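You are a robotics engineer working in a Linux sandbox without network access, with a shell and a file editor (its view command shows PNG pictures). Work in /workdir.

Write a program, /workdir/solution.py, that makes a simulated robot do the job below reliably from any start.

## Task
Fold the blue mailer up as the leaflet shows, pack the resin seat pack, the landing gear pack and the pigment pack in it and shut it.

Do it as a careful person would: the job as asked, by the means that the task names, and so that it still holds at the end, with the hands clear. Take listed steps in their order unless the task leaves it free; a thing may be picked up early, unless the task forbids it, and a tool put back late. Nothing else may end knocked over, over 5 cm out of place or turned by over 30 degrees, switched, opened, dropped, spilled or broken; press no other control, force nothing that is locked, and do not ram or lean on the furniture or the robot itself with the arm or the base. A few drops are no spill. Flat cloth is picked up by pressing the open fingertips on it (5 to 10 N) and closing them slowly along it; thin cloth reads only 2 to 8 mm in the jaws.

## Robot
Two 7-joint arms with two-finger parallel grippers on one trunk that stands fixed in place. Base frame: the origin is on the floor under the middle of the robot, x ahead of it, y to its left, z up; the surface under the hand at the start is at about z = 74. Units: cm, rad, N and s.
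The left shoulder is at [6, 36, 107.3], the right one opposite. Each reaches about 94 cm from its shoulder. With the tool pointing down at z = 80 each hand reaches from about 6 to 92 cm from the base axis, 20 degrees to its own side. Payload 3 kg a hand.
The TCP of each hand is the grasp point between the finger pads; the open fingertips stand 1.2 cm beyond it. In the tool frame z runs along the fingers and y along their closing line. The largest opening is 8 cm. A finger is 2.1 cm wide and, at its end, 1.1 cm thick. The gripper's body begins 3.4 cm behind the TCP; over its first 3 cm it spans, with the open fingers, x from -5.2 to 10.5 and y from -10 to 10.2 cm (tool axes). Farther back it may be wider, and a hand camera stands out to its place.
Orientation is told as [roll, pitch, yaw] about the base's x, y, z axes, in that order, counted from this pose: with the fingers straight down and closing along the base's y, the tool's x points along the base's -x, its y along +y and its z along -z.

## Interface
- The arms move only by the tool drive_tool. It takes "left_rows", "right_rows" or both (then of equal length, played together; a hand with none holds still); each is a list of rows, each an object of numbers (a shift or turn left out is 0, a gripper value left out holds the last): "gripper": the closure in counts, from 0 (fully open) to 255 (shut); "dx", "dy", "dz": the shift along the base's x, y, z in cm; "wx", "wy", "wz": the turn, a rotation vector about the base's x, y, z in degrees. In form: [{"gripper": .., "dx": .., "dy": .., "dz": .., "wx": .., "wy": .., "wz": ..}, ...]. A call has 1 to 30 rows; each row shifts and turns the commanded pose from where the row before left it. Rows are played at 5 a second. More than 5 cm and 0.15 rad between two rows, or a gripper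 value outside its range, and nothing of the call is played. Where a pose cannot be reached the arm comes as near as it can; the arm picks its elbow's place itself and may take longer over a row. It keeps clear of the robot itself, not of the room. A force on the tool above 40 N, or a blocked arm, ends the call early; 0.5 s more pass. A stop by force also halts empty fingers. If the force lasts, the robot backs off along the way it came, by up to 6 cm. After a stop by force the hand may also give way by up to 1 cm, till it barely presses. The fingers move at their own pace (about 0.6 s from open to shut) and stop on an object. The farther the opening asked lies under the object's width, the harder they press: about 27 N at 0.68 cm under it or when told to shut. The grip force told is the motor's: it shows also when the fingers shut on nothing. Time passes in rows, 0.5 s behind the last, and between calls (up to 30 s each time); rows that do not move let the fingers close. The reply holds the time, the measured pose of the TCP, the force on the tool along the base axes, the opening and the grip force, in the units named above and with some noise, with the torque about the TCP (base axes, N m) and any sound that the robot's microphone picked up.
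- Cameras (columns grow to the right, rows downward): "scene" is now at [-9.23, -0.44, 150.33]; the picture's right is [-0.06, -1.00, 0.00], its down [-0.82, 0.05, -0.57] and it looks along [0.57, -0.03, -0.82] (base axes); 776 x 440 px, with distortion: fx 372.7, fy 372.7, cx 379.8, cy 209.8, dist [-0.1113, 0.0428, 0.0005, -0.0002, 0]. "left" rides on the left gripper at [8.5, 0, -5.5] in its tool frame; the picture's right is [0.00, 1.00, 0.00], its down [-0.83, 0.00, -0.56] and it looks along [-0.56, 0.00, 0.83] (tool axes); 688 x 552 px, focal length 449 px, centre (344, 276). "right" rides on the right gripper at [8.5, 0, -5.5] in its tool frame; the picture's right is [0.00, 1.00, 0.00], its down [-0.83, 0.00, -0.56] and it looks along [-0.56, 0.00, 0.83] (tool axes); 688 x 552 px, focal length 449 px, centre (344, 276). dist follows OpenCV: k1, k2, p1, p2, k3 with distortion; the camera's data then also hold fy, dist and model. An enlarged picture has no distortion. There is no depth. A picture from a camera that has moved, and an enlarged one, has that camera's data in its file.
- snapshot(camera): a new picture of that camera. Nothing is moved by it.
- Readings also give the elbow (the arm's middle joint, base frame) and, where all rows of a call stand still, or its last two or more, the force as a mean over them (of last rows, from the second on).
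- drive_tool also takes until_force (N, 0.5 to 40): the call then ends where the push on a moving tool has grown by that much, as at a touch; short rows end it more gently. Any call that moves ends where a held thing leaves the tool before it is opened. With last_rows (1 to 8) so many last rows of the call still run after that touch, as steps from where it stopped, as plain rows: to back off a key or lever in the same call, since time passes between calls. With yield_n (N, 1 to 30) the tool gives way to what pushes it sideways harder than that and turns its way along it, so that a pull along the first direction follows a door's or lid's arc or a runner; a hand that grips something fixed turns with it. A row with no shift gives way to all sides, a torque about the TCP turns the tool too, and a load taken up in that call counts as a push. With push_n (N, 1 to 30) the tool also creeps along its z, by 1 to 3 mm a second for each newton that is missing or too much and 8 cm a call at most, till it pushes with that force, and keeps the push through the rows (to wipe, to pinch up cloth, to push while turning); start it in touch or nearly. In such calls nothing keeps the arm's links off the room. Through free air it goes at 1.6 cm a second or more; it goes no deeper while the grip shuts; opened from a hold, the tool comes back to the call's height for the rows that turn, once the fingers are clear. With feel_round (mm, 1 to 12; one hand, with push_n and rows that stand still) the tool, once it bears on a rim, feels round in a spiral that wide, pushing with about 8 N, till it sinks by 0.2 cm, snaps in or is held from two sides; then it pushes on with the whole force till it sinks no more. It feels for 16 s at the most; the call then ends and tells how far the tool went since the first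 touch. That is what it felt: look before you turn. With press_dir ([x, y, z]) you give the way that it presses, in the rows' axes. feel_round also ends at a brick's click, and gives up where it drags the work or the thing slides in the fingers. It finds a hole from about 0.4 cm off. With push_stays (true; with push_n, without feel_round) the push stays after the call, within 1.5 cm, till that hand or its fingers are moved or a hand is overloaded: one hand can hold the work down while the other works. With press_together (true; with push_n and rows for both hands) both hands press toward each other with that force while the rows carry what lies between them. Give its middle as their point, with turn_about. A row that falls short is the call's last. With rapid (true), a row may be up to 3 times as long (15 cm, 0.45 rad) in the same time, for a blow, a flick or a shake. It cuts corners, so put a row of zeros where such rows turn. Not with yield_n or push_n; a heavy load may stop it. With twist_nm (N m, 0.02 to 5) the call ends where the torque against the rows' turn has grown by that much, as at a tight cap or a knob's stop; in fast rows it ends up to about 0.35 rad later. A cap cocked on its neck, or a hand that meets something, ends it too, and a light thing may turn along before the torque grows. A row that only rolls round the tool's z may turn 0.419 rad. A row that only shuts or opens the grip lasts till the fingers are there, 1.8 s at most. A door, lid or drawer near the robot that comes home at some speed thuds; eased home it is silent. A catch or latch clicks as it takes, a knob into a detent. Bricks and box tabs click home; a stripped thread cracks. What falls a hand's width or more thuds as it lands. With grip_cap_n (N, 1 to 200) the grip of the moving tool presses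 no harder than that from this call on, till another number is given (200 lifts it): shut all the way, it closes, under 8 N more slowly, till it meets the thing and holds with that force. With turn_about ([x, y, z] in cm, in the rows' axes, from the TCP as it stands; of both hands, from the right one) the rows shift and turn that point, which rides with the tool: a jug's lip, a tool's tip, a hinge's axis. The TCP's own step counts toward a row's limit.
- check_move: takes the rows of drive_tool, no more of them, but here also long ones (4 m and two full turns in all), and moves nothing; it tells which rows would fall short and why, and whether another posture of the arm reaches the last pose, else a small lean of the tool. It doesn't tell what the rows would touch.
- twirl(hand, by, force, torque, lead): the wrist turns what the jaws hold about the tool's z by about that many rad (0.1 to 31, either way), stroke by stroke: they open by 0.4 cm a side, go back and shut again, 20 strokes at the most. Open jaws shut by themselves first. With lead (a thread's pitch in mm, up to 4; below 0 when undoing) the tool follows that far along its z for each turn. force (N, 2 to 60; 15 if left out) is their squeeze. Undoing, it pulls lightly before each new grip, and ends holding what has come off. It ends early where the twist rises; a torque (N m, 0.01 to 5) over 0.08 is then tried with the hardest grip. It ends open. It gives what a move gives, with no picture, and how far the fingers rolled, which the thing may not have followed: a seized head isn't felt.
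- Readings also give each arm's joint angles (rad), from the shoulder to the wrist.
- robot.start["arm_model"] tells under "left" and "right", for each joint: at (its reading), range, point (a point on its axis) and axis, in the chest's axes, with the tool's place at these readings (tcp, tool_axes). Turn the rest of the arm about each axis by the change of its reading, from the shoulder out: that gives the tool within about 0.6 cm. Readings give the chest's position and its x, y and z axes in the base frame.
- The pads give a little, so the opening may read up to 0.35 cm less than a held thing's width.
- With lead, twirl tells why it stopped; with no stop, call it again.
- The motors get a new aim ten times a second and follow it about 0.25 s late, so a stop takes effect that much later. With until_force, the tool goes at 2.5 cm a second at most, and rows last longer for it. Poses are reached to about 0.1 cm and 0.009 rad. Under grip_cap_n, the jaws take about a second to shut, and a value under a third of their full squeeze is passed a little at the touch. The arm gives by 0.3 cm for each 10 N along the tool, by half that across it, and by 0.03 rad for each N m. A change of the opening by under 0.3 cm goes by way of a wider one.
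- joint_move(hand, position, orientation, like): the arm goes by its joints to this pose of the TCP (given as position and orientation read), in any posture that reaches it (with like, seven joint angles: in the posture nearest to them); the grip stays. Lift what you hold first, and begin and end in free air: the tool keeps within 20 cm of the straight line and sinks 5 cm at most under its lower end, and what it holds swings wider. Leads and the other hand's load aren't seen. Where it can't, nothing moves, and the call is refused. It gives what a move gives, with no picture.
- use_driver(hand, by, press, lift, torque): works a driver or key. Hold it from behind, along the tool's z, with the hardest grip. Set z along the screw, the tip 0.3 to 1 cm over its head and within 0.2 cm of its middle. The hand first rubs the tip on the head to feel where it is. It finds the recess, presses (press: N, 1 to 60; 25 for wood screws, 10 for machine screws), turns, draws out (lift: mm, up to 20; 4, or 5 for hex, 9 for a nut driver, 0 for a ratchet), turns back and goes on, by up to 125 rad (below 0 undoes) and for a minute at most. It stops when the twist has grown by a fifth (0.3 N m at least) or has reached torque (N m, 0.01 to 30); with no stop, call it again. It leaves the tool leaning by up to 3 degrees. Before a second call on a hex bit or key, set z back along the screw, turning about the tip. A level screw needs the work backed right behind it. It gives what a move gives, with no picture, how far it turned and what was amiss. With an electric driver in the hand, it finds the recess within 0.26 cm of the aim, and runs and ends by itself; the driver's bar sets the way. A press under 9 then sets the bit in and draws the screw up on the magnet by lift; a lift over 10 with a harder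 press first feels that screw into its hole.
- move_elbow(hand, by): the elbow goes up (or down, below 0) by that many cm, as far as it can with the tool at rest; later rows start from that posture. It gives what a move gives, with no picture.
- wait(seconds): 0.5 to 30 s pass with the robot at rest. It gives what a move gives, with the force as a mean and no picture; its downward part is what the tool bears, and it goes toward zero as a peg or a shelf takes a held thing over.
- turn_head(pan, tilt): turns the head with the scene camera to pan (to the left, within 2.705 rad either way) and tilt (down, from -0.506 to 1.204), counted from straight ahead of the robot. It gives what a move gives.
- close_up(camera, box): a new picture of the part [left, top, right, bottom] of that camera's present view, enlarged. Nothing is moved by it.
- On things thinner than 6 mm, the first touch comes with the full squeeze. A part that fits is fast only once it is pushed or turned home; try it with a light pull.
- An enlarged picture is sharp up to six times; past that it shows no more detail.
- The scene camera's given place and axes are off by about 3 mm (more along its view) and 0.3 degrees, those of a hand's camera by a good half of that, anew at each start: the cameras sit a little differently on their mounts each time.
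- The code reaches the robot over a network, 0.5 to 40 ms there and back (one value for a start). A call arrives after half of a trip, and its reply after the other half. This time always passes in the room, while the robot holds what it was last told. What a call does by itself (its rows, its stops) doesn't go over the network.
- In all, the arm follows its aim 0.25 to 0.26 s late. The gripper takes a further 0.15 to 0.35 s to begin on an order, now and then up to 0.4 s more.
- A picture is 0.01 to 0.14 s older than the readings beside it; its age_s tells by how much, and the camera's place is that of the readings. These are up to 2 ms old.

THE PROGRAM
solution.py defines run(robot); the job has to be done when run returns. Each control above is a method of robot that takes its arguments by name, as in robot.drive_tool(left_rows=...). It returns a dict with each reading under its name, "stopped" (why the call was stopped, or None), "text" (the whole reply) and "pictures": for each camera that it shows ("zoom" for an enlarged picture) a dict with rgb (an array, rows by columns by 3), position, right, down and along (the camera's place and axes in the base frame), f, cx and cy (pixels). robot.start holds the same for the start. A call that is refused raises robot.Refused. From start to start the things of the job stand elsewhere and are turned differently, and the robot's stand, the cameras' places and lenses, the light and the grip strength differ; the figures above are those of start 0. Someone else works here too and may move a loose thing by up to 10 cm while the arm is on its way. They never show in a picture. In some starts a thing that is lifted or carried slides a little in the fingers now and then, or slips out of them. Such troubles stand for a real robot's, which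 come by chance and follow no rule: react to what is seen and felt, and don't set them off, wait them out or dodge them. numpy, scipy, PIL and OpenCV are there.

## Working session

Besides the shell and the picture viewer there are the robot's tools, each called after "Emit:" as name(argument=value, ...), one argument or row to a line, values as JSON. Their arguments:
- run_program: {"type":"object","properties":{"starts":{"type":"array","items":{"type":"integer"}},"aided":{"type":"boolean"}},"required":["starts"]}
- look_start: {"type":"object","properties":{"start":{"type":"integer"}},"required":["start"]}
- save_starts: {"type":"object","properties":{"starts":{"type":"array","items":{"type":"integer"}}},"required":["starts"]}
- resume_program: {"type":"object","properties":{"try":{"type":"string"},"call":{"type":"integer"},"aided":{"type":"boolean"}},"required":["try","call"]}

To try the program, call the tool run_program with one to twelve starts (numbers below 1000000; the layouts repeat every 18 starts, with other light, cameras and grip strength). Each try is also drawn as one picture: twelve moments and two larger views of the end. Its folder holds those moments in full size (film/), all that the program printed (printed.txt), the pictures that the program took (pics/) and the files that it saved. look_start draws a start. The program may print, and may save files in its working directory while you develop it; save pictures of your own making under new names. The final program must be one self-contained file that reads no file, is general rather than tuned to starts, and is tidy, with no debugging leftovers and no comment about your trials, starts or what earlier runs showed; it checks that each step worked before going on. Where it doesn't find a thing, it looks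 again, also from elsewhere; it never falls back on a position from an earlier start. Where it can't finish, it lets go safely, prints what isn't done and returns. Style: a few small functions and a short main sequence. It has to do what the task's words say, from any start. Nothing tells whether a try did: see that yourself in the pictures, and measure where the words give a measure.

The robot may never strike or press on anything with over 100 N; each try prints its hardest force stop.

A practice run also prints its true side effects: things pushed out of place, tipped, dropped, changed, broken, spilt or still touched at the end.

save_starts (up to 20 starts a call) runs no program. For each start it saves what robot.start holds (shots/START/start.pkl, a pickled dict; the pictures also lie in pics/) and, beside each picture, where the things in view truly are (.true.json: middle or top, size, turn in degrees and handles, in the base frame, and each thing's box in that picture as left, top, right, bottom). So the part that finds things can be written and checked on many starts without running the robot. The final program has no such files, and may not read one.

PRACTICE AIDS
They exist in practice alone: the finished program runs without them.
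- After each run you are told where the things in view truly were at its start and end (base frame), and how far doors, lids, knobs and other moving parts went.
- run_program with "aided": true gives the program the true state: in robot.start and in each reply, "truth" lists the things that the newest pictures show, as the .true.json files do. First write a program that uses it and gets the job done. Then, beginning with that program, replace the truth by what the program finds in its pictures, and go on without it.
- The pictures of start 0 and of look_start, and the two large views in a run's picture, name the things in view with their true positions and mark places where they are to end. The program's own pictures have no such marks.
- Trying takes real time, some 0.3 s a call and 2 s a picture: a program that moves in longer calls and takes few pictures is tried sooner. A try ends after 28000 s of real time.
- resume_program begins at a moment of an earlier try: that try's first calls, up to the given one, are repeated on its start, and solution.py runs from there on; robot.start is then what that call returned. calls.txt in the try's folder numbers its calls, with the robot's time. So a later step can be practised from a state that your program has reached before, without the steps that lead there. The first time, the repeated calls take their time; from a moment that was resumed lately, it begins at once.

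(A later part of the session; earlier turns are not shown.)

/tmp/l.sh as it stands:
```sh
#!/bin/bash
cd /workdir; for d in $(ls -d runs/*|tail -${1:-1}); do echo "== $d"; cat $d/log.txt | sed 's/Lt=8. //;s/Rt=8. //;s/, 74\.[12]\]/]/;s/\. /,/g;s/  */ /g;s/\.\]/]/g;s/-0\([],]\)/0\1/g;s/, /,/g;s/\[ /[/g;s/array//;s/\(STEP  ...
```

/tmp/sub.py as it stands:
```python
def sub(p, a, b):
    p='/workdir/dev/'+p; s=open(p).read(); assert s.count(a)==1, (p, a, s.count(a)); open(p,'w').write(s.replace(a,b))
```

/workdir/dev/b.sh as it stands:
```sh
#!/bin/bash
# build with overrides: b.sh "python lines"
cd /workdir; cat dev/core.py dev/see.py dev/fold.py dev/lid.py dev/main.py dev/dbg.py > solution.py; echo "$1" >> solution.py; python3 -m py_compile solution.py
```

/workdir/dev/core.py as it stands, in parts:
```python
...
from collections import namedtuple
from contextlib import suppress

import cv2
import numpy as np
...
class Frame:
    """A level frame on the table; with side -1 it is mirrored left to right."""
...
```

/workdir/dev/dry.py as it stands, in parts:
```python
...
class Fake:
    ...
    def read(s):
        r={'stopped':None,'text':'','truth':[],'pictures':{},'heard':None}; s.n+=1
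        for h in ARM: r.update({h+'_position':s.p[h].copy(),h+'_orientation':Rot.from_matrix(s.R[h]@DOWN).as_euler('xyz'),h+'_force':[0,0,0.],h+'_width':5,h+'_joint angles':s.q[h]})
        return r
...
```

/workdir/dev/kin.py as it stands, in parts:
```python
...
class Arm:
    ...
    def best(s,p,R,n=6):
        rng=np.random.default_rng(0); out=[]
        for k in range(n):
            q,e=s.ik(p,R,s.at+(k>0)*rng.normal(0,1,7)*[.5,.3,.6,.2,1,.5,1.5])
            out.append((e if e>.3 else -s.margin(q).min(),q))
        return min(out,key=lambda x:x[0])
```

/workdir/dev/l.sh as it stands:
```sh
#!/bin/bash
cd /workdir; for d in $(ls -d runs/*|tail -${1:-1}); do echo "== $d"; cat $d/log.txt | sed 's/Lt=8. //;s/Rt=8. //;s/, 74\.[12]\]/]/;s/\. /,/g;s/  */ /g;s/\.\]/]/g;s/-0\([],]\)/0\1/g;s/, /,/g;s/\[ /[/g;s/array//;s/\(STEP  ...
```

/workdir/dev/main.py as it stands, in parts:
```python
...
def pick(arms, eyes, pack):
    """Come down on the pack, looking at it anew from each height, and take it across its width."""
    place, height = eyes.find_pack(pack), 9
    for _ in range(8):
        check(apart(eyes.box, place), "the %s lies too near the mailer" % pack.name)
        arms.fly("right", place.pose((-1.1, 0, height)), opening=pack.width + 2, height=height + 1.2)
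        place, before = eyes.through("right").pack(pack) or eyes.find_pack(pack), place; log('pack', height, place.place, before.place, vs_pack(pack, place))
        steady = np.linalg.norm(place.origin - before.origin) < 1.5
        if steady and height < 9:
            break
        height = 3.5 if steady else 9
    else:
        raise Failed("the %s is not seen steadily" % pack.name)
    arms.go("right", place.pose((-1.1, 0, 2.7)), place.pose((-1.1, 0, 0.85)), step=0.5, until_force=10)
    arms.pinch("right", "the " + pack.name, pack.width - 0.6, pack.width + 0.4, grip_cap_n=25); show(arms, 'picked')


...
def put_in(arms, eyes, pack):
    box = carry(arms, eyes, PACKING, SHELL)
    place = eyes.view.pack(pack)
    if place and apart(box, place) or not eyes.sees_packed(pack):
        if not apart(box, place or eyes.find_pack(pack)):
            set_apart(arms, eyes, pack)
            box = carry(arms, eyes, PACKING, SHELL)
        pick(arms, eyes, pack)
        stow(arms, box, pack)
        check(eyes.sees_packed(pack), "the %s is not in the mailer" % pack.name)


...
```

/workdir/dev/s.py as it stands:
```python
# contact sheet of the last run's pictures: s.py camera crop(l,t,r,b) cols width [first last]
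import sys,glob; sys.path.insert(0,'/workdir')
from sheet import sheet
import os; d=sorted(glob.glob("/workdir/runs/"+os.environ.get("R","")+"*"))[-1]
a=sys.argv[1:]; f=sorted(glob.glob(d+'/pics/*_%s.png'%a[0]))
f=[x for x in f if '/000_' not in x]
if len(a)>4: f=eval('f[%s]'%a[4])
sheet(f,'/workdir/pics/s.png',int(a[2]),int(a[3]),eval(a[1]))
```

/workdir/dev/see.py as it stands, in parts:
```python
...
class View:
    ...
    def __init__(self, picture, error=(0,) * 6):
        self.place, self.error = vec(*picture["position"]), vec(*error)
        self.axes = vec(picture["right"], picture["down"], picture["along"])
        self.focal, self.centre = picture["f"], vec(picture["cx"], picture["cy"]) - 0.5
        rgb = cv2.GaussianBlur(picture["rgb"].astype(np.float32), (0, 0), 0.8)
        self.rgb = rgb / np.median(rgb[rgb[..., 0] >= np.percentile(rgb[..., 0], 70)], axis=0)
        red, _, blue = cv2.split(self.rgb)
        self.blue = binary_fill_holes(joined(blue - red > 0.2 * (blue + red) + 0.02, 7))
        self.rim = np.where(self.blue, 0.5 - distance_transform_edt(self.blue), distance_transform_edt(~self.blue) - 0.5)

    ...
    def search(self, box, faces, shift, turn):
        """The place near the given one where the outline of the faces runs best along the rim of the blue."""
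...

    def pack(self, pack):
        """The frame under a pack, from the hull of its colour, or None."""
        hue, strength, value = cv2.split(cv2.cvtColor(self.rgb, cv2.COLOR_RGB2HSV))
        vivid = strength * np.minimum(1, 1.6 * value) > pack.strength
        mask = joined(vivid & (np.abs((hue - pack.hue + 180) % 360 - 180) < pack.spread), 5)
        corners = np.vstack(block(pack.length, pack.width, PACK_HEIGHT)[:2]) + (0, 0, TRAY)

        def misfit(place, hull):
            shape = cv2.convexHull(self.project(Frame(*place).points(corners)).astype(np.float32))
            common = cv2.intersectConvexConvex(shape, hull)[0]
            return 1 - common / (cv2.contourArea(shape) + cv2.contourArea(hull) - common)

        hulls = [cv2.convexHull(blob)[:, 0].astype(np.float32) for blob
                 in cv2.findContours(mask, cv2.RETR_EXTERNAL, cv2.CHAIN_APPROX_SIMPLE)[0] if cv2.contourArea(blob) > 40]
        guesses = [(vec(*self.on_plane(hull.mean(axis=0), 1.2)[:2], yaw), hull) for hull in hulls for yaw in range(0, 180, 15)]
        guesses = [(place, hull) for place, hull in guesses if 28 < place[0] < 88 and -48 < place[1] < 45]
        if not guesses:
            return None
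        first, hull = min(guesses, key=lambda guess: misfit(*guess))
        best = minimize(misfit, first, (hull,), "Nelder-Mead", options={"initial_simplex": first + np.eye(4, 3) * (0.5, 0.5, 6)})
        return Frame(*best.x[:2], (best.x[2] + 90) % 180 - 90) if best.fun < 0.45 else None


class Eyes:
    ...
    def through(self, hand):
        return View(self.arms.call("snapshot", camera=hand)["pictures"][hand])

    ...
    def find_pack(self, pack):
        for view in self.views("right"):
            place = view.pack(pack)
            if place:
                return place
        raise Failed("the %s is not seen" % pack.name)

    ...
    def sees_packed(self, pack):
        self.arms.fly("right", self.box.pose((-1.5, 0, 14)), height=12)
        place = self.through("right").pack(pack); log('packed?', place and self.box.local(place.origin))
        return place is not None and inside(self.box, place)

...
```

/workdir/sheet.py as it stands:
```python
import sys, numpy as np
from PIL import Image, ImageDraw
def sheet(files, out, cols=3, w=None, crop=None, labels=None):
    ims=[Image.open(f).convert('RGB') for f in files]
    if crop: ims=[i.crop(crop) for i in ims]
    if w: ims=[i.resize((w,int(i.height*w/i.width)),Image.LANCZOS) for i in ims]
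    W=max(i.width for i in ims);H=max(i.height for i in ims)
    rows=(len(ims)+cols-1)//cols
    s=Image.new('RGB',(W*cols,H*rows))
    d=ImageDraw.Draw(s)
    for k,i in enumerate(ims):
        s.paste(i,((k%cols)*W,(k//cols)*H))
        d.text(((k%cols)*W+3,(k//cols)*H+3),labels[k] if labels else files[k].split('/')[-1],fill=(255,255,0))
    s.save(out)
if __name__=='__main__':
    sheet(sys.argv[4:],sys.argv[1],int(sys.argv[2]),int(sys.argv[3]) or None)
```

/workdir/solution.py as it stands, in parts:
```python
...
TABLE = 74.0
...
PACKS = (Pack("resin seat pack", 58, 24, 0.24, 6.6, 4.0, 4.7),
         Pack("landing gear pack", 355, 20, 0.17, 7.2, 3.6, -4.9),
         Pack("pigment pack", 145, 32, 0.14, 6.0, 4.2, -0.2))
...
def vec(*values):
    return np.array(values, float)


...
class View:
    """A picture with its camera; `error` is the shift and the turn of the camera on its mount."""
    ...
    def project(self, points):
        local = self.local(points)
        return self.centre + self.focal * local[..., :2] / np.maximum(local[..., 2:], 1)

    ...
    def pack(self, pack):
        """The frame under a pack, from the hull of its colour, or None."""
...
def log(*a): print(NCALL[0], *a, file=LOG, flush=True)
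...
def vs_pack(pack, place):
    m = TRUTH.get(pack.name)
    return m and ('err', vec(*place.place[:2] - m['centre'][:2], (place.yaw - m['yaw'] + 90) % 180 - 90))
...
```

```bash
cd /workdir; /tmp/l.sh 1 | grep -v '^left_\|^right_\|^chest\|^head' | head -50;  python3 dev/s.py right "(0,0,688,552)" 3 400 "-6:"
```

```text
== runs/110_start106
0 STEP pack the pigment pack 
3 find 0 [52.92 18.56 14.32] 0.72 
5 packed? None
8 find 0 [52.93 18.57 14.39] 0.72 
13 carried w 3.95 1.52 e65
16 find 0 [52.84 32.11 14.35] 0.69 
19 pack 9 [55.8 6.83 13.48] [56.22 6.91 12.23] None
24 pack 3.5 [56.23 6.91 12.53] [55.8 6.83 13.48] None
29 picked w 3.95 4.08 e56
35 find 0 [52.86 32.1 14.26] 0.69 
40 carried FL [0,-1,2] w 3.94 5.68 e68
43 find 0 [52.64 19.2 14.19] 0.69 
46 pack 9 [58.15 -4.2 15.24] [58.4 -4.07 11.8 ] None
51 pack 3.5 [58.32 -4.08 11.38] [58.15 -4.2 15.24] None
55 picked w 3.94 4.15 e56
56 over box w 3.94 4.06 e56
57 in box w 3.94 4.06 e56
59 stowed w 3.94 4.78 e56
61 packed? [0.47 -0.45 0,]
```

View /workdir/pics/s.png

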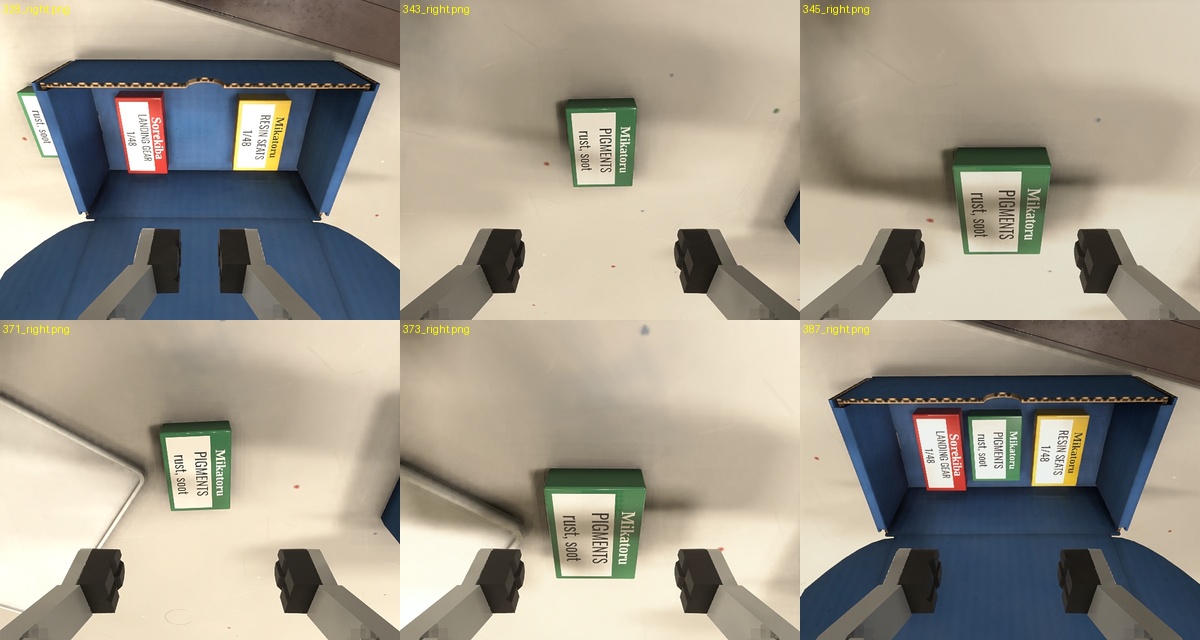

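```bash
cd /workdir; cat /tmp/r.sh; cat /tmp/lib2.py; cat /tmp/pk.py; ls runs/110_start106/pics | grep right.png
```

```text
#!/bin/bash
cd /workdir/dev; PYTHONPATH=$PYTHONPATH:/workdir/dev python3 "$@"
import sys; sys.path.insert(0,'/workdir/dev')
from chk import *
from scipy.optimize import least_squares
from scipy.spatial.transform import Rotation as Rot
np.set_printoptions(precision=2,suppress=True,linewidth=200)
import os; os.chdir('/tmp')
G={}; exec(open('/workdir/solution.py').read(),G); globals().update({k:v for k,v in G.items() if not k.startswith('__')})
def follow(h,poses,q=None):
    a=ARM[h]; cur=vec(*PARK[h]); q=a.ik(cur[:3],axes(cur),a.at if q is None else q,40,.03)[0]
    for p in poses:
        for s in np.linspace(0,1,9)[1:]:
            x=cur+(p-cur)*s; q,e=a.ik(x[:3],axes(x),q,10,0.03)
        cur=p
    return q
def gap2(pl,ql,wl,pr,qr,wr):
    bl,br=balls('left',ql),balls('right',qr)
    D=np.linalg.norm(bl[:,None,:3]-br[None,:,:3],axis=2)-bl[:,3,None]-br[None,:,3]; i,j=np.unravel_index(D.argmin(),D.shape)
    d={'aa %d %d'%(i,j):D.min()}
    for n,b,po,w in (('Larm',bl,pr,wr),('Rarm',br,pl,wl)):
        P=np.vstack([pa.pts for k,pa in parts(w).items() if k!='link6'])@axes(po).T+po[:3]
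        D=np.linalg.norm(b[:,None,:3]-P[None],axis=2)-b[:,3,None]; d[n+' %d'%(D.argmin()//len(P))]=D.min()
    return ' '.join('%s: %.1f;'%kv for kv in d.items())
import sys,os,json,glob,re; os.chdir('/tmp')
import numpy as np; from PIL import Image
from multiprocessing import Pool
SRC=open('/workdir/solution.py').read()
for a in sys.argv[1:]:
    a,b=a.split('=>'); assert a in SRC,a; SRC=SRC.replace(a,b)
G={}; exec(SRC,G); globals().update({k:v for k,v in G.items() if not k.startswith('__')})
def load(f,g=(1,1,1)):
    j=json.load(open(f[:-4]+'.json')); j['rgb']=np.clip(np.array(Image.open(f).convert('RGB'))*np.array(g),0,255); return j
jobs=[];seen=set()
for d in sorted(glob.glob('/workdir/runs/09*')+glob.glob('/workdir/runs/08[3-9]*')+glob.glob('/workdir/runs/1*'),reverse=True):
    n=int(d.split('start')[1]); z=sorted(glob.glob(d+'/pics/*_zoom.png'))
    if n in seen or len(z)<4 or n>17: continue
    seen.add(n)
    T={t['name']:t for t in json.load(open('/workdir/shots/%d/pics/000_scene.true.json'%n))['things']}
    for g in ((1,1,1),(1.2,1.2,1.2),(.6,.6,.6),(1.1,1,.88),(.9,1,1.1)): jobs.append((n,z[3],g,T))
def one(j):
    n,f,g,T=j; v=View(load(f,g)); o=[]
    for p in PACKS:
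        r=v.pack(p); t=T[p.name]
        o.append('  --  ' if r is None else '%3.1f/%2d'%(np.linalg.norm(r.place[:2]-t['centre'][:2]),abs((r.yaw-t['yaw']+90)%180-90)))
    return ' '.join(o)
cv2.setNumThreads(1)
with Pool(4) as P: R=P.map(one,jobs)
for k in range(0,len(jobs),5): print('%2d'%jobs[k][0],' | '.join(R[k:k+5]))
328_right.png
343_right.png
345_right.png
371_right.png
373_right.png
387_right.png
```

```bash
cd /workdir; cat > /tmp/a.py <<'E'
import sys,os,json,glob,re; os.chdir('/tmp')
import numpy as np; from PIL import Image
SRC=open('/workdir/solution.py').read()
G={}; exec(SRC,G); globals().update({k:v for k,v in G.items() if not k.startswith('__')})
def load(f,g=(1,1,1)):
    j=json.load(open(f[:-4]+'.json')); j['rgb']=np.clip(np.array(Image.open(f).convert('RGB'))*np.array(g),0,255); return j
ims=[]
for n in (343,345,371,373,387):
    f='/workdir/runs/110_start106/pics/%d_right.png'%n
    v=View(load(f)); p=PACKS[2]
    hue,st,val=cv2.split(cv2.cvtColor(v.rgb,cv2.COLOR_RGB2HSV))
    viv=st*np.minimum(1,1.6*val); m=(viv>p.strength)&(np.abs((hue-p.hue+180)%360-180)<p.spread)
    g=(viv>.1)&(hue>90)&(hue<200)
    r=v.pack(p)
    print(n,r and r.place,np.percentile(hue[g],[5,25,50,75,95]),np.percentile(viv[g],[5,25,50,75,95]))
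    im=np.clip(v.rgb*180,0,255).astype(np.uint8); im[m]=(255,0,255); ims.append(im[::2,::2])
Image.fromarray(np.hstack(ims[:4])).save('/workdir/pics/s.png')
E
python3 /tmp/a.py
```

```text
343 [55.8   6.83 13.48] [126.54 133.13 138.11 141.07 157.56] [0.11 0.16 0.28 0.34 0.38]
345 None [105.24 124.83 128.65 132.56 138.96] [0.11 0.14 0.18 0.3  0.37]
371 [58.15 -4.2  15.24] [127.64 133.29 137.47 140.44 160.43] [0.11 0.16 0.28 0.34 0.37]
373 None [104.19 124.37 128.67 132.01 137.85] [0.11 0.15 0.18 0.3  0.35]
387 [53.2  18.88 13.68] [146.07 148.45 154.73 182.03 194.51] [0.12 0.19 0.29 0.38 0.44]
```

View /workdir/pics/s.png

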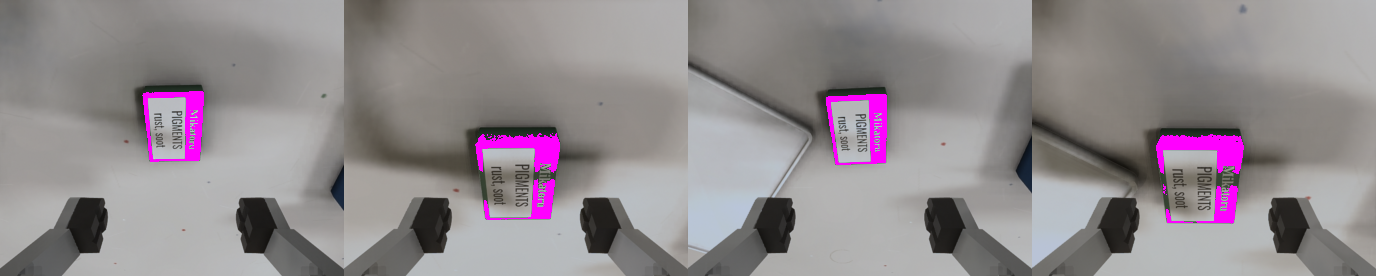

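```bash
cd /workdir; cat > /tmp/e.py <<'E'
exec(open('/tmp/sub.py').read())
sub('see.py','''        hulls = [cv2.convexHull(blob)[:, 0].astype(np.float32) for blob
                 in cv2.findContours(mask, cv2.RETR_EXTERNAL, cv2.CHAIN_APPROX_SIMPLE)[0] if cv2.contourArea(blob) > 40]
''','''        blobs = [blob[:, 0].astype(np.float32) for blob
                 in cv2.findContours(mask, cv2.RETR_EXTERNAL, cv2.CHAIN_APPROX_SIMPLE)[0] if cv2.contourArea(blob) > 40]
        pairs = combinations_with_replacement(sorted(blobs, key=cv2.contourArea)[-8:], 2)       # a shadow may cut it in two
        hulls = [cv2.convexHull(np.vstack(pair))[:, 0] for pair in pairs]
''')
sub('core.py','''from contextlib import suppress
''','''from contextlib import suppress
from itertools import combinations_with_replacement
''')
E
python3 /tmp/e.py; dev/b.sh "HALT[0]=False"; cat > /tmp/a.py <<'E'
import sys,os,json,glob,re; os.chdir('/tmp')
import numpy as np; from PIL import Image
from multiprocessing import Pool
N={}; exec(open('/workdir/solution.py').read(),N); O={}; exec(open('/workdir/old/v108.py').read(),O)
N['cv2'].setNumThreads(1)
def load(f):
    j=json.load(open(f[:-4]+'.json')); j['rgb']=np.array(Image.open(f).convert('RGB')); return j
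fs=[]
for d in sorted(glob.glob('/workdir/runs/108*')+glob.glob('/workdir/runs/110*')+glob.glob('/workdir/runs/10[0-4]*')):
    r=[f for f in sorted(glob.glob(d+'/pics/*_right.png')) if '/000_' not in f]
    fs+=r
    if r:
        lo,hi=[int(os.path.basename(x)[:3]) for x in (r[0],r[-1])]
        fs+=[f for f in sorted(glob.glob(d+'/pics/*_zoom.png')) if lo-4<int(os.path.basename(f)[:3])<hi][::2]
def one(f):
    p=load(f); a,b=O['View'](p),N['View'](p); out=[]
    for k in range(3):
        x,y=a.pack(O['PACKS'][k]),b.pack(N['PACKS'][k])
        if (x is None)!=(y is None) or x and np.linalg.norm(x.origin-y.origin)>.25:
            out.append((f[14:],k,x and x.place.round(1),y and y.place.round(1)))
    return out
with Pool(4) as P: R=P.map(one,fs)
print(len(fs))
for r in R:
    for x in r: print(*x)
E
time python3 /tmp/a.py
```

```text
621
103_start10/pics/026_right.png 1 [ 44.9   2.8 -48.3] [ 44.2   2.  -25.1]
103_start10/pics/285_right.png 0 None [ 50.   22.2 -27.6]
103_start10/pics/334_right.png 1 None [ 69.6 -27.5  44.4]
103_start10/pics/354_right.png 2 None [ 66.7 -20.5  51.3]
103_start10/pics/380_right.png 2 None [ 66.9 -20.6  26.3]
103_start10/pics/418_zoom.png 0 None [53.5 24.2 13.7]
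103_start24/pics/026_right.png 1 None [ 37.5   6.5 -42.7]
103_start24/pics/208_right.png 0 None [ 40.4  32.9 -47.5]
103_start24/pics/289_right.png 0 None [ 45.7  22.2 -28.7]
103_start24/pics/289_right.png 1 None [33.7 34.1 44.9]
103_start24/pics/342_right.png 1 None [ 55.3 -21.6 -22.2]
103_start24/pics/360_right.png 2 None [ 60.7 -15.6 -17.2]
103_start24/pics/421_zoom.png 0 None [34.1 37.  52.5]
103_start24/pics/421_zoom.png 2 None [ 50.6  17.5 -76.8]
103_start24/pics/431_zoom.png 0 None [33.9 35.6 37.4]
103_start26/pics/026_right.png 1 None [47.9  3.8 -5.1]
103_start26/pics/043_right.png 0 [60.8  1.1 64.8] [60.9  1.4 64.8]
103_start26/pics/227_right.png 0 None [ 44.6  34.2 -50.4]
103_start26/pics/283_right.png 0 None [ 55.8  22.9 -59.8]
103_start26/pics/283_right.png 1 None [43.2 35.   4.3]
103_start29/pics/236_right.png 1 None [ 47.2  23.  -43.3]
103_start29/pics/292_right.png 0 None [51.6 21.8 -1.3]
103_start31/pics/288_right.png 0 None [46.  22.   3.5]
103_start33/pics/026_right.png 1 [ 50.5   2.5 -55.9] [ 49.5   3.7 -56.1]
103_start33/pics/294_right.png 0 None [ 56.8  23.3 -73.2]
103_start33/pics/294_right.png 1 None [ 40.5  32.9 -78.3]
103_start34/pics/041_right.png 0 None [ 65.7   4.9 -24. ]
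103_start34/pics/289_right.png 0 None [50.4 21.8  4.4]
103_start34/pics/335_right.png 1 None [ 67.4 -17.6  48.4]
103_start34/pics/355_right.png 2 None [ 74.9 -19.5  40.4]
103_start34/pics/036_zoom.png 0 [ 61.2 -15.7  65.9] [ 36.4  19.2 -14.2]
103_start34/pics/351_zoom.png 0 [54.1 23.5 14.2] [ 36.6 -14.  -44.7]
103_start34/pics/418_zoom.png 0 None [ 35.7 -15.7 -86.5]
103_start34/pics/428_zoom.png 0 None [ 35.5 -14.2 -88.8]
103_start35/pics/045_right.png 0 [50.2  1.8 58.2] [50.3  2.3 61. ]
103_start35/pics/288_right.png 0 None [46.3 24.2  1.4]
104_start18/pics/043_right.png 0 [46.7 -0.8 76.5] [ 43.5  -0.2 -48.3]
104_start18/pics/166_right.png 0 None [59.3  9.2 42.9]
104_start18/pics/292_right.png 0 None [ 46.4  22.5 -54.8]
104_start18/pics/344_right.png 1 None [ 42.4 -20.8 -50.6]
104_start18/pics/366_right.png 2 None [ 38.7 -27.1 -61.2]
104_start18/pics/430_zoom.png 0 None [50.3 23.6 13. ]
104_start18/pics/440_zoom.png 0 None [50.  34.7  0.3]
104_start18/pics/440_zoom.png 2 None [49.  29.8  2.4]
104_start19/pics/340_right.png 1 None [ 66.2 -28.7  -2.8]
104_start19/pics/346_right.png 1 None [ 66.3 -28.2 -24.8]
104_start19/pics/364_right.png 2 None [ 66.7 -36.4 -25.5]
104_start19/pics/426_zoom.png 0 None [37.7 35.3 54.5]
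104_start19/pics/436_zoom.png 0 None [55.3 34.7 -4.6]
104_start25/pics/045_right.png 0 [41.2  1.6 61.7] [41.5  2.1 61.7]
104_start25/pics/159_right.png 1 None [55.1 15.3 51.1]
104_start25/pics/167_right.png 1 [63.6 25.5 74.8] None
104_start25/pics/233_right.png 0 None [ 40.6  31.9 -39.1]
104_start25/pics/290_right.png 0 None [ 47.1  23.5 -73.4]
104_start25/pics/340_right.png 1 None [ 54.4 -23.9  23.8]
104_start25/pics/362_right.png 2 None [ 60.4 -28.5  18.2]
104_start25/pics/366_right.png 2 None [ 59.  -27.5  25. ]
104_start25/pics/388_right.png 2 None [ 59.8 -28.6  47. ]
104_start25/pics/435_zoom.png 0 None [49.6 33.9 -2.5]
104_start25/pics/435_zoom.png 2 None [48.2 28.9  0.9]
104_start29/pics/209_right.png 1 None [ 41.7  28.2 -43.1]
104_start29/pics/348_right.png 1 [ 63.2 -31.2 -49.1] [ 63.6 -31.1 -59.9]
104_start29/pics/368_right.png 2 None [ 69.9 -27.6 -33.1]
104_start29/pics/035_zoom.png 0 [ 56.8 -34.3 -62. ] [ 36.7 -26.8  85.9]
104_start29/pics/364_zoom.png 0 None [ 52.8  23.1 -72.8]
104_start29/pics/386_zoom.png 0 None [35.3 21.5 88.5]
104_start29/pics/432_zoom.png 0 None [ 52.9  22.5 -73.3]
104_start29/pics/442_zoom.png 0 None [ 36.2 -19.8 -26.3]
104_start31/pics/043_right.png 0 [50.4  1.7 59.9] [50.3  2.  62.7]
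104_start31/pics/206_right.png 0 None [ 45.4  28.6 -70.4]
104_start31/pics/286_right.png 0 None [46.  22.5  4.4]
104_start31/pics/341_right.png 0 [ 51.6 -32.8 -10. ] [ 51.6 -31.4  20.4]
104_start31/pics/341_right.png 1 None [ 52.7 -26.6  12.8]
104_start31/pics/359_right.png 2 None [ 53.6 -18.3  18.6]
104_start31/pics/385_right.png 2 None [ 53.6 -18.5  -4.9]
104_start31/pics/422_zoom.png 0 None [51.  25.2 13.4]
104_start31/pics/422_zoom.png 2 None [ 51.5  19.3 -75.5]
104_start32/pics/044_right.png 0 [50.5  2.2 63. ] [50.6  2.7 65.3]
104_start32/pics/336_right.png 1 None [ 55.5 -28.4  -0.9]
104_start32/pics/354_right.png 2 None [ 58.3 -20.7   5.1]
104_start32/pics/380_right.png 2 None [ 58.3 -21.2 -18.8]
104_start32/pics/418_zoom.png 0 None [50.3 23.7 13.1]
104_start32/pics/418_zoom.png 2 None [ 50.7  18.  -76.5]
104_start33/pics/026_right.png 1 [ 50.4   2.7 -57. ] [ 47.5   5.8 -50.9]
104_start33/pics/043_right.png 0 None [ 62.5   4.7 -76.2]
104_start33/pics/232_right.png 1 [ 51.7  22.6 -43.2] None
104_start33/pics/289_right.png 0 None [55.3 22.1  3.7]
104_start33/pics/084_zoom.png 0 [ 56.8 -24.5 -85.5] [40.1 34.1 -6.3]
104_start35/pics/045_right.png 0 [50.5  1.9 59.2] [50.7  2.4 59.2]
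108_start100/pics/280_right.png 1 [ 69.6 -27.6  40.3] [ 69.6 -27.2  44.3]
108_start100/pics/297_right.png 2 None [ 66.8 -20.1  51.5]
108_start100/pics/313_zoom.png 0 [53.5 24.5 14.4] [ 37.  -21.5  89.9]
108_start101/pics/276_right.png 1 [ 63.  -31.1 -45.1] [ 63.2 -31.1 -42.8]
108_start101/pics/293_right.png 2 None [ 69.7 -27.4 -35.1]
108_start102/pics/284_right.png 1 None [ 51.8 -26.4 -38.3]
108_start102/pics/301_right.png 2 None [ 58.2 -22.6 -31.1]
108_start102/pics/296_zoom.png 0 None [49.6 23.6 14.7]
108_start102/pics/313_zoom.png 0 None [49.6 23.5 14.7]
108_start103/pics/299_right.png 2 None [ 53.7 -18.3  19.7]
108_start103/pics/311_zoom.png 0 [49.8 23.7 14.3] [ 34.5  35.1 -89.6]
108_start104/pics/275_right.png 1 [ 56.  -27.5  -7.6] [ 56.3 -27.3  -4.6]
108_start104/pics/291_right.png 2 None [ 59.1 -20.4   4.7]
108_start104/pics/303_zoom.png 0 None [50.3 24.2 14.2]
108_start105/pics/274_right.png 1 None [ 63.5 -23.7 -62.4]
108_start105/pics/291_right.png 2 None [ 70.9 -22.8 -55.5]
108_start106/pics/279_right.png 1 None [ 67.3 -17.9  54.8]
108_start106/pics/296_right.png 2 None [ 74.9 -20.   40.4]
108_start106/pics/308_zoom.png 0 [54.4 24.  14.7] [ 36.5 -17.7 -27. ]
108_start106/pics/324_zoom.png 0 [54.4 24.  14.7] [37.3 32.7  8.5]
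108_start106/pics/345_zoom.png 0 [54.4 24.2 14.5] [ 36.8 -13.9   8.8]
108_start107/pics/276_right.png 1 [ 64.3 -24.5 -26.4] [ 64.6 -24.4 -31.6]
108_start107/pics/292_right.png 2 None [ 69.1 -18.7 -10.7]
108_start108/pics/272_right.png 1 None [ 42.2 -20.7 -53.8]
108_start108/pics/289_right.png 2 None [ 38.4 -26.9 -60.5]
108_start109/pics/276_right.png 1 None [ 65.7 -29.2 -19.5]
108_start109/pics/292_right.png 2 None [ 66.6 -36.5 -25. ]
108_start109/pics/288_zoom.png 0 [53.9 24.8 14.2] [ 36.6  19.3 -78. ]
108_start109/pics/305_zoom.png 0 [53.9 24.7 13.9] [ 36.6  21.7 -42.2]
108_start111/pics/283_right.png 1 None [ 45.8 -24.6  -3.2]
108_start111/pics/300_right.png 2 None [ 47.8 -31.7 -11.8]
108_start111/pics/326_right.png 0 [48.5 24.1 13.8] [48.  23.8 15.8]
110_start106/pics/345_right.png 2 None [55.6  6.8 13.8]
110_start106/pics/373_right.png 2 None [57.9 -4.2 16.4]
110_start106/pics/340_zoom.png 0 [54.1 37.3 17.5] [ 35.8 -14.1 -87.1]
110_start106/pics/348_zoom.png 0 [54.1 37.3 17.5] [37.2 35.1 32.3]
real	3m35.942s
user	6m28.227s
sys	0m20.251s
```

```bash
cd /workdir; cat > /tmp/e.py <<'E'
exec(open('/tmp/sub.py').read())
sub('see.py','''        blobs = [blob[:, 0].astype(np.float32) for blob
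                 in cv2.findContours(mask, cv2.RETR_EXTERNAL, cv2.CHAIN_APPROX_SIMPLE)[0] if cv2.contourArea(blob) > 40]
        pairs = combinations_with_replacement(sorted(blobs, key=cv2.contourArea)[-8:], 2)       # a shadow may cut it in two
        hulls = [cv2.convexHull(np.vstack(pair))[:, 0] for pair in pairs]
''','''        hulls = [cv2.convexHull(blob)[:, 0].astype(np.float32) for blob
                 in cv2.findContours(mask, cv2.RETR_EXTERNAL, cv2.CHAIN_APPROX_SIMPLE)[0] if cv2.contourArea(blob) > 40]
''')
sub('core.py','''from itertools import combinations_with_replacement
''','')
E
python3 /tmp/e.py; dev/b.sh "HALT[0]=False"; cat > /tmp/a.py <<'E'
import sys,os,json,glob,re; os.chdir('/tmp')
import numpy as np; from PIL import Image
from multiprocessing import Pool
edges={0:29.6,1:44.6,2:44,3:29.6,4:48,5:46,6:39,7:29.6,8:49.6,9:39,10:44.5,11:44.5,12:34.7,13:39.3,14:39.5,15:49.6,16:44,17:40}
S=open('/workdir/solution.py').read().replace("return Frame(*best.x[:2], (best.x[2] + 90) % 180 - 90) if best.fun < 0.45 else None","return best.x, best.fun")
N={}; exec(S,N)
N['cv2'].setNumThreads(1)
def load(f):
    j=json.load(open(f[:-4]+'.json')); j['rgb']=np.array(Image.open(f).convert('RGB')); return j
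fs=[]
for d in sorted(glob.glob('/workdir/runs/108*')+glob.glob('/workdir/runs/10[34]*')):
    z=sorted(glob.glob(d+'/pics/*_zoom.png')); fs+=z[8::3]
def one(f):
    b=N['View'](load(f)); out=[]; n=int(re.search(r'start(\d+)',f)[1])%18
    T={t['name']:t for t in json.load(open('/workdir/shots/%d/pics/000_scene.true.json'%n))['things']}
    for k in range(3):
        r=b.pack(N['PACKS'][k])
        if r is None: continue
        t=T[N['PACKS'][k].name]['centre']; d=np.linalg.norm(r[0][:2]-t[:2])
        out.append((k,'true' if d<2 else 'edge' if r[0][0]<edges[n]+1 else 'box' if r[0][1]>10 and r[0][0]<edges[n]+24 else 'other',r[1],f[14:],r[0].round(1)))
    return out
with Pool(4) as P: R=sum(P.map(one,fs),[])
print(len(fs))
for k in range(3):
    for c in ('true','edge','box','other'):
        x=sorted([r for r in R if r[:2]==(k,c)],key=lambda r:r[2])
        if x: print(k,c,len(x),np.percentile([r[2] for r in x],[0,10,50,90,100]).round(2), [(r[3],r[4],round(r[2],2)) for r in (x[:3] if c in('edge','other') else x[-2:] if c=='true' else [])])
E
time python3 /tmp/a.py
```

```text
183
0 true 106 [0.02 0.03 0.05 0.25 0.34] [('108_start106/pics/148_zoom.png', array([ 61. , -15. ,  67.9]), np.float64(0.3)), ('108_start106/pics/265_zoom.png', array([ 60. , -14.9,  94.6]), np.float64(0.34))]
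0 edge 16 [0.19 0.31 0.55 0.7  0.95] [('103_start29/pics/274_zoom.png', array([ 38.4,  37.2, 126.7]), np.float64(0.19)), ('108_start100/pics/352_zoom.png', array([38.4, 40.1, 84.2]), np.float64(0.25)), ('108_start100/pics/405_zoom.png', array([38.9, 40.5, 86.4]), np.float64(0.37))]
0 box 61 [0.22 0.26 0.32 0.77 0.85] []
1 true 119 [0.02 0.03 0.06 0.1  0.18] [('103_start35/pics/176_zoom.png', array([ 64.3, -24.8, 142.9]), np.float64(0.17)), ('103_start35/pics/116_zoom.png', array([ 64.3, -24.8, 142.8]), np.float64(0.18))]
1 box 63 [0.25 0.28 0.31 0.42 0.71] []
2 true 140 [0.02 0.08 0.15 0.4  0.45] [('104_start33/pics/271_zoom.png', array([ 70.5, -22.4,  52.7]), np.float64(0.44)), ('108_start105/pics/204_zoom.png', array([ 70.2, -23. ,  51.2]), np.float64(0.45))]
2 box 40 [0.65 0.75 0.79 0.84 0.93] []
2 other 2 [0.19 0.19 0.2  0.2  0.2 ] [('108_start106/pics/346_zoom.png', array([56.5,  6.7, 11.5]), np.float64(0.19)), ('108_start106/pics/335_zoom.png', array([56.5,  6.6, 10.3]), np.float64(0.2))]
real	0m36.277s
user	1m3.290s
sys	0m4.571s
```

```bash
cd /workdir; cat > /tmp/a.py <<'E'
import sys,os,json,glob,re; os.chdir('/tmp')
import numpy as np; from PIL import Image
SRC=open('/workdir/solution.py').read()
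G={}; exec(SRC,G); globals().update({k:v for k,v in G.items() if not k.startswith('__')})
def load(f,g=(1,1,1)):
    j=json.load(open(f[:-4]+'.json')); j['rgb']=np.clip(np.array(Image.open(f).convert('RGB'))*np.array(g),0,255); return j
rows=[]
for f,k,xy in (('104_start33/pics/271_zoom.png',2,(70.5,-22.4)),('108_start105/pics/204_zoom.png',2,(70.2,-23)),('108_start106/pics/265_zoom.png',0,(60,-15)),('103_start29/pics/274_zoom.png',0,(38.4,37.2))):
    v=View(load('/workdir/runs/'+f)); p=PACKS[k]
    hue,st,val=cv2.split(cv2.cvtColor(v.rgb,cv2.COLOR_RGB2HSV))
    viv=st*np.minimum(1,1.6*val); m=(viv>p.strength)&(np.abs((hue-p.hue+180)%360-180)<p.spread)
    u,w=v.project(vec(*xy,75)).astype(int); u=max(u,50); w=min(w,m.shape[0]-50)
    a=np.clip(v.rgb*180,0,255).astype(np.uint8); b=a.copy(); b[m]=(255,0,255)
    rows.append(cv2.resize(np.vstack([x[w-40:w+40,u-50:u+50] for x in (a,b)]),None,fx=3,fy=3,interpolation=0))
    g=(viv>.07)[w-25:w+25,u-25:u+25]; print(v.rgb.shape,np.percentile(hue[w-25:w+25,u-25:u+25][g],[5,25,50,75,95]),np.percentile(viv[w-25:w+25,u-25:u+25][g],[5,25,50,75,95]))
Image.fromarray(np.hstack(rows)).save('/workdir/pics/s.png')
E
python3 /tmp/a.py
```

```text
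(443, 776, 3) [132.19 142.92 149.26 168.05 351.23] [0.08 0.1  0.15 0.25 0.42]
(443, 776, 3) [120.03 142.13 185.49 221.73 337.38] [0.08 0.1  0.13 0.19 0.36]
(443, 776, 3) [ 38.94  45.97  60.63 210.96 217.71] [0.08 0.12 0.21 0.5  0.71]
(443, 776, 3) [28.18 32.21 33.25 34.1  35.26] [0.13 0.21 0.23 0.26 0.29]
```

View /workdir/pics/s.png

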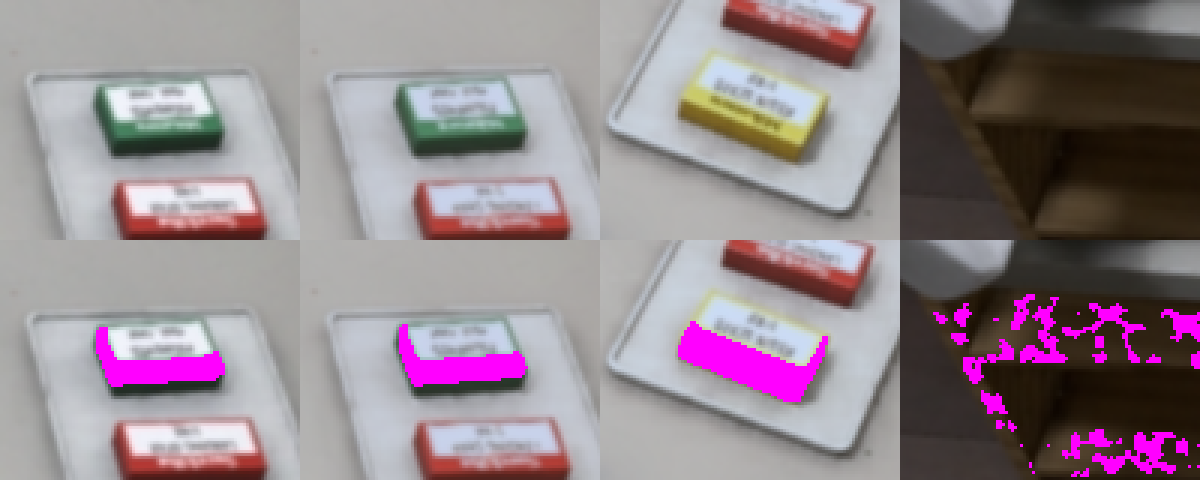

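```bash
cd /workdir; cat > /tmp/e.py <<'E'
exec(open('/tmp/sub.py').read())
sub('see.py','''    def pack(self, pack):
        """The frame under a pack, from the hull of its colour, or None."""''','''    def pack(self, pack, edge, worst=0.45):
        """The frame under a pack beyond the table's edge, from the hull of its colour; None if it fits worse than that."""''')
sub('see.py','''< pack.spread), 5)''','''< pack.spread), int(self.focal / (self.place[2] - TABLE)))''')
sub('see.py','''if 28 < place[0] < 88''','''if edge + 1 < place[0] < 88''')
sub('see.py','''best.fun < 0.45''','''best.fun < worst''')
sub('see.py','''place = view.pack(pack)''','''place = view.pack(pack, self.edge, 0.55)''')
sub('see.py','''self.through("right").pack(pack)''','''self.through("right").pack(pack, self.edge)''')
sub('main.py','''        place, before = eyes.through("right").pack(pack) or eyes.find_pack(pack), place; log('pack', height, place.place, before.place, vs_pack(pack, place))
        steady = np.linalg.norm(place.origin - before.origin) < 1.5
        if steady and height < 9:
            break
''','''        seen = eyes.through("right").pack(pack, eyes.edge)
        latest = seen or eyes.find_pack(pack); log('pack', height, bool(seen), latest.place, place.place, vs_pack(pack, latest))
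        steady = np.linalg.norm(latest.origin - place.origin) < 1.5
        place = seen or (place if steady else latest)
        if steady and height < 9:
            break
''')
sub('main.py','''eyes.view.pack(pack)''','''eyes.view.pack(pack, eyes.edge, 0.55)''')
E
python3 /tmp/e.py; dev/b.sh "HALT[0]=False"; cat > /tmp/a.py <<'E'
import sys,os,json,glob,re; os.chdir('/tmp')
import numpy as np; from PIL import Image
from multiprocessing import Pool
edges={0:29.6,1:44.6,2:44,3:29.6,4:48,5:46,6:39,7:29.6,8:49.6,9:39,10:44.5,11:44.5,12:34.7,13:39.3,14:39.5,15:49.6,16:44,17:40}
S=open('/workdir/solution.py').read().replace("return Frame(*best.x[:2], (best.x[2] + 90) % 180 - 90) if best.fun < worst else None","return best.x, best.fun")
N={}; exec(S,N)
S=open('/workdir/old/v108.py').read().replace("return Frame(*best.x[:2], (best.x[2] + 90) % 180 - 90) if best.fun < 0.45 else None","return best.x, best.fun")
O={}; exec(S,O)
N['cv2'].setNumThreads(1)
def load(f):
    j=json.load(open(f[:-4]+'.json')); j['rgb']=np.array(Image.open(f).convert('RGB')); return j
fs=[]
for d in sorted(glob.glob('/workdir/runs/108*')+glob.glob('/workdir/runs/10[34]*')):
    z=sorted(glob.glob(d+'/pics/*_zoom.png')); fs+=z[8::3]
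    fs+=[f for f in sorted(glob.glob(d+'/pics/*_right.png')) if int(os.path.basename(f)[:3])>240]
def one(f):
    p=load(f); out=[]; n=int(re.search(r'start(\d+)',f)[1])%18
    T={t['name']:t for t in json.load(open('/workdir/shots/%d/pics/000_scene.true.json'%n))['things']}
    for k in range(3):
        t=T[N['PACKS'][k].name]; kind='zoom'
        if 'right' in f:
            c=np.array(p['position']); a=np.array(p['along']); aim=c+a*(75-c[2])/a[2]
            if aim[1]>5: kind='hbox'
            elif np.linalg.norm(aim[:2]-t['centre'][:2])<4: kind='h9' if c[2]>87 else 'h3'
            else: continue
        for tag,r in (('old',O['View'](p).pack(O['PACKS'][k])),('new',N['View'](p).pack(N['PACKS'][k],edges[n]))):
            if r is None: continue
            d=np.linalg.norm(r[0][:2]-t['centre'][:2])
            out.append(((kind,k,'true' if d<2.5 else 'edge' if r[0][0]<edges[n]+1 else 'box' if r[0][1]>10 and r[0][0]<edges[n]+24 else 'other',tag),r[1],d,abs((r[0][2]-t['yaw']+90)%180-90),f[14:],r[0].round(1)))
    return out
with Pool(4) as P: R=sum(P.map(one,fs),[])
for key in sorted({r[0] for r in R}):
    x=[r for r in R if r[0]==key]
    print(*key,len(x),np.percentile([r[1] for r in x],[0,50,90,100]).round(2), *([np.percentile([r[j] for r in x],[50,90,100]).round(1) for j in (2,3)] if key[2]=='true' else [(r[4],r[5],round(r[1],2)) for r in x[:2]] if key[2:]in(('other','new'),('edge','new')) else []))
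E
time python3 /tmp/a.py
```

```text
h3 0 true new 21 [0.01 0.04 0.07 0.11] [0.2 0.3 0.4] [0.2 0.8 0.9]
h3 0 true old 21 [0.01 0.04 0.07 0.07] [0.2 0.3 0.4] [0.3 0.8 0.9]
h3 1 other new 2 [0.04 0.11 0.16 0.17] ('108_start100/pics/297_right.png', array([ 72.3, -32.8,  24.5]), np.float64(0.17)) ('108_start101/pics/293_right.png', array([ 59.7, -33.4, 109.6]), np.float64(0.04))
h3 1 other old 2 [0.04 0.09 0.13 0.14]
h3 1 true new 19 [0.01 0.04 0.08 0.11] [0.2 0.4 0.4] [0.2 0.7 0.9]
h3 1 true old 19 [0.01 0.04 0.06 0.11] [0.2 0.3 0.4] [0.2 0.7 0.9]
h3 2 true new 22 [0.02 0.07 0.12 0.13] [0.3 0.6 1.2] [0.3 1.  1.1]
h3 2 true old 22 [0.02 0.08 0.12 0.16] [0.3 0.7 1.2] [0.3 1.1 1.6]
h9 0 true new 21 [0.02 0.03 0.05 0.06] [0.2 0.3 0.4] [0.3 0.5 0.7]
h9 0 true old 21 [0.02 0.03 0.04 0.06] [0.2 0.3 0.3] [0.3 0.6 0.7]
h9 1 true new 21 [0.02 0.03 0.05 0.13] [0.2 0.3 0.4] [0.3 0.6 0.7]
h9 1 true old 21 [0.02 0.03 0.04 0.13] [0.2 0.3 0.4] [0.3 0.6 0.7]
h9 2 true new 21 [0.02 0.07 0.11 0.12] [0.4 0.8 1. ] [0.3 0.7 1.2]
h9 2 true old 21 [0.02 0.07 0.11 0.12] [0.3 0.7 1. ] [0.3 0.7 1.2]
hbox 0 box new 104 [0.03 0.11 0.97 0.99]
hbox 0 box old 93 [0.03 0.11 0.94 0.99]
hbox 0 edge old 4 [0.98 0.99 1.   1.  ]
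hbox 0 other new 18 [1. 1. 1. 1.] ('103_start10/pics/440_right.png', array([47.8,  4.7,  0. ]), np.float64(1.0)) ('103_start24/pics/260_right.png', array([55.7, -7.9,  0. ]), np.float64(1.0))
hbox 0 other old 11 [0.86 1.   1.   1.  ]
hbox 1 box new 56 [0.04 0.09 0.92 0.95]
hbox 1 box old 56 [0.05 0.11 0.92 0.98]
hbox 1 edge old 18 [0.28 0.79 0.95 0.99]
hbox 2 box new 30 [0.04 0.11 0.94 0.99]
hbox 2 box old 30 [0.04 0.11 0.94 0.99]
hbox 2 other new 3 [0.2  0.2  0.2  0.21] ('108_start106/pics/328_right.png', array([56. ,  6.6, 12.8]), np.float64(0.21)) ('108_start106/pics/338_right.png', array([56. ,  6.6, 11.7]), np.float64(0.2))
hbox 2 other old 3 [0.2  0.2  0.21 0.21]
zoom 0 box new 75 [0.22 0.68 0.77 0.91]
zoom 0 box old 61 [0.22 0.32 0.77 0.85]
zoom 0 edge old 16 [0.19 0.55 0.7  0.95]
zoom 0 true new 107 [0.02 0.06 0.25 0.34] [0.5 0.8 0.9] [ 0.8  2.1 29.6]
zoom 0 true old 106 [0.02 0.05 0.25 0.34] [0.5 0.7 0.9] [ 0.9  2.  29.6]
zoom 1 box new 63 [0.25 0.31 0.36 0.57]
zoom 1 box old 63 [0.25 0.31 0.42 0.71]
zoom 1 true new 119 [0.02 0.06 0.1  0.18] [0.5 0.8 1. ] [0.7 1.8 2.5]
zoom 1 true old 119 [0.02 0.06 0.1  0.18] [0.5 0.8 1. ] [0.7 1.8 2.4]
zoom 2 box new 40 [0.65 0.79 0.84 0.93]
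zoom 2 box old 40 [0.65 0.79 0.84 0.93]
zoom 2 other new 2 [0.19 0.2  0.2  0.2 ] ('108_start106/pics/335_zoom.png', array([56.3,  6.5, 10.1]), np.float64(0.2)) ('108_start106/pics/346_zoom.png', array([56.3,  6.5, 11.4]), np.float64(0.19))
zoom 2 other old 2 [0.19 0.2  0.2  0.2 ]
zoom 2 true new 140 [0.07 0.15 0.41 0.45] [0.6 0.9 1.2] [ 3.4  8.2 53.8]
zoom 2 true old 140 [0.02 0.15 0.4  0.45] [0.6 1.  1.3] [ 3.3  8.1 53.7]
real	2m34.123s
user	4m27.769s
sys	0m32.809s
```

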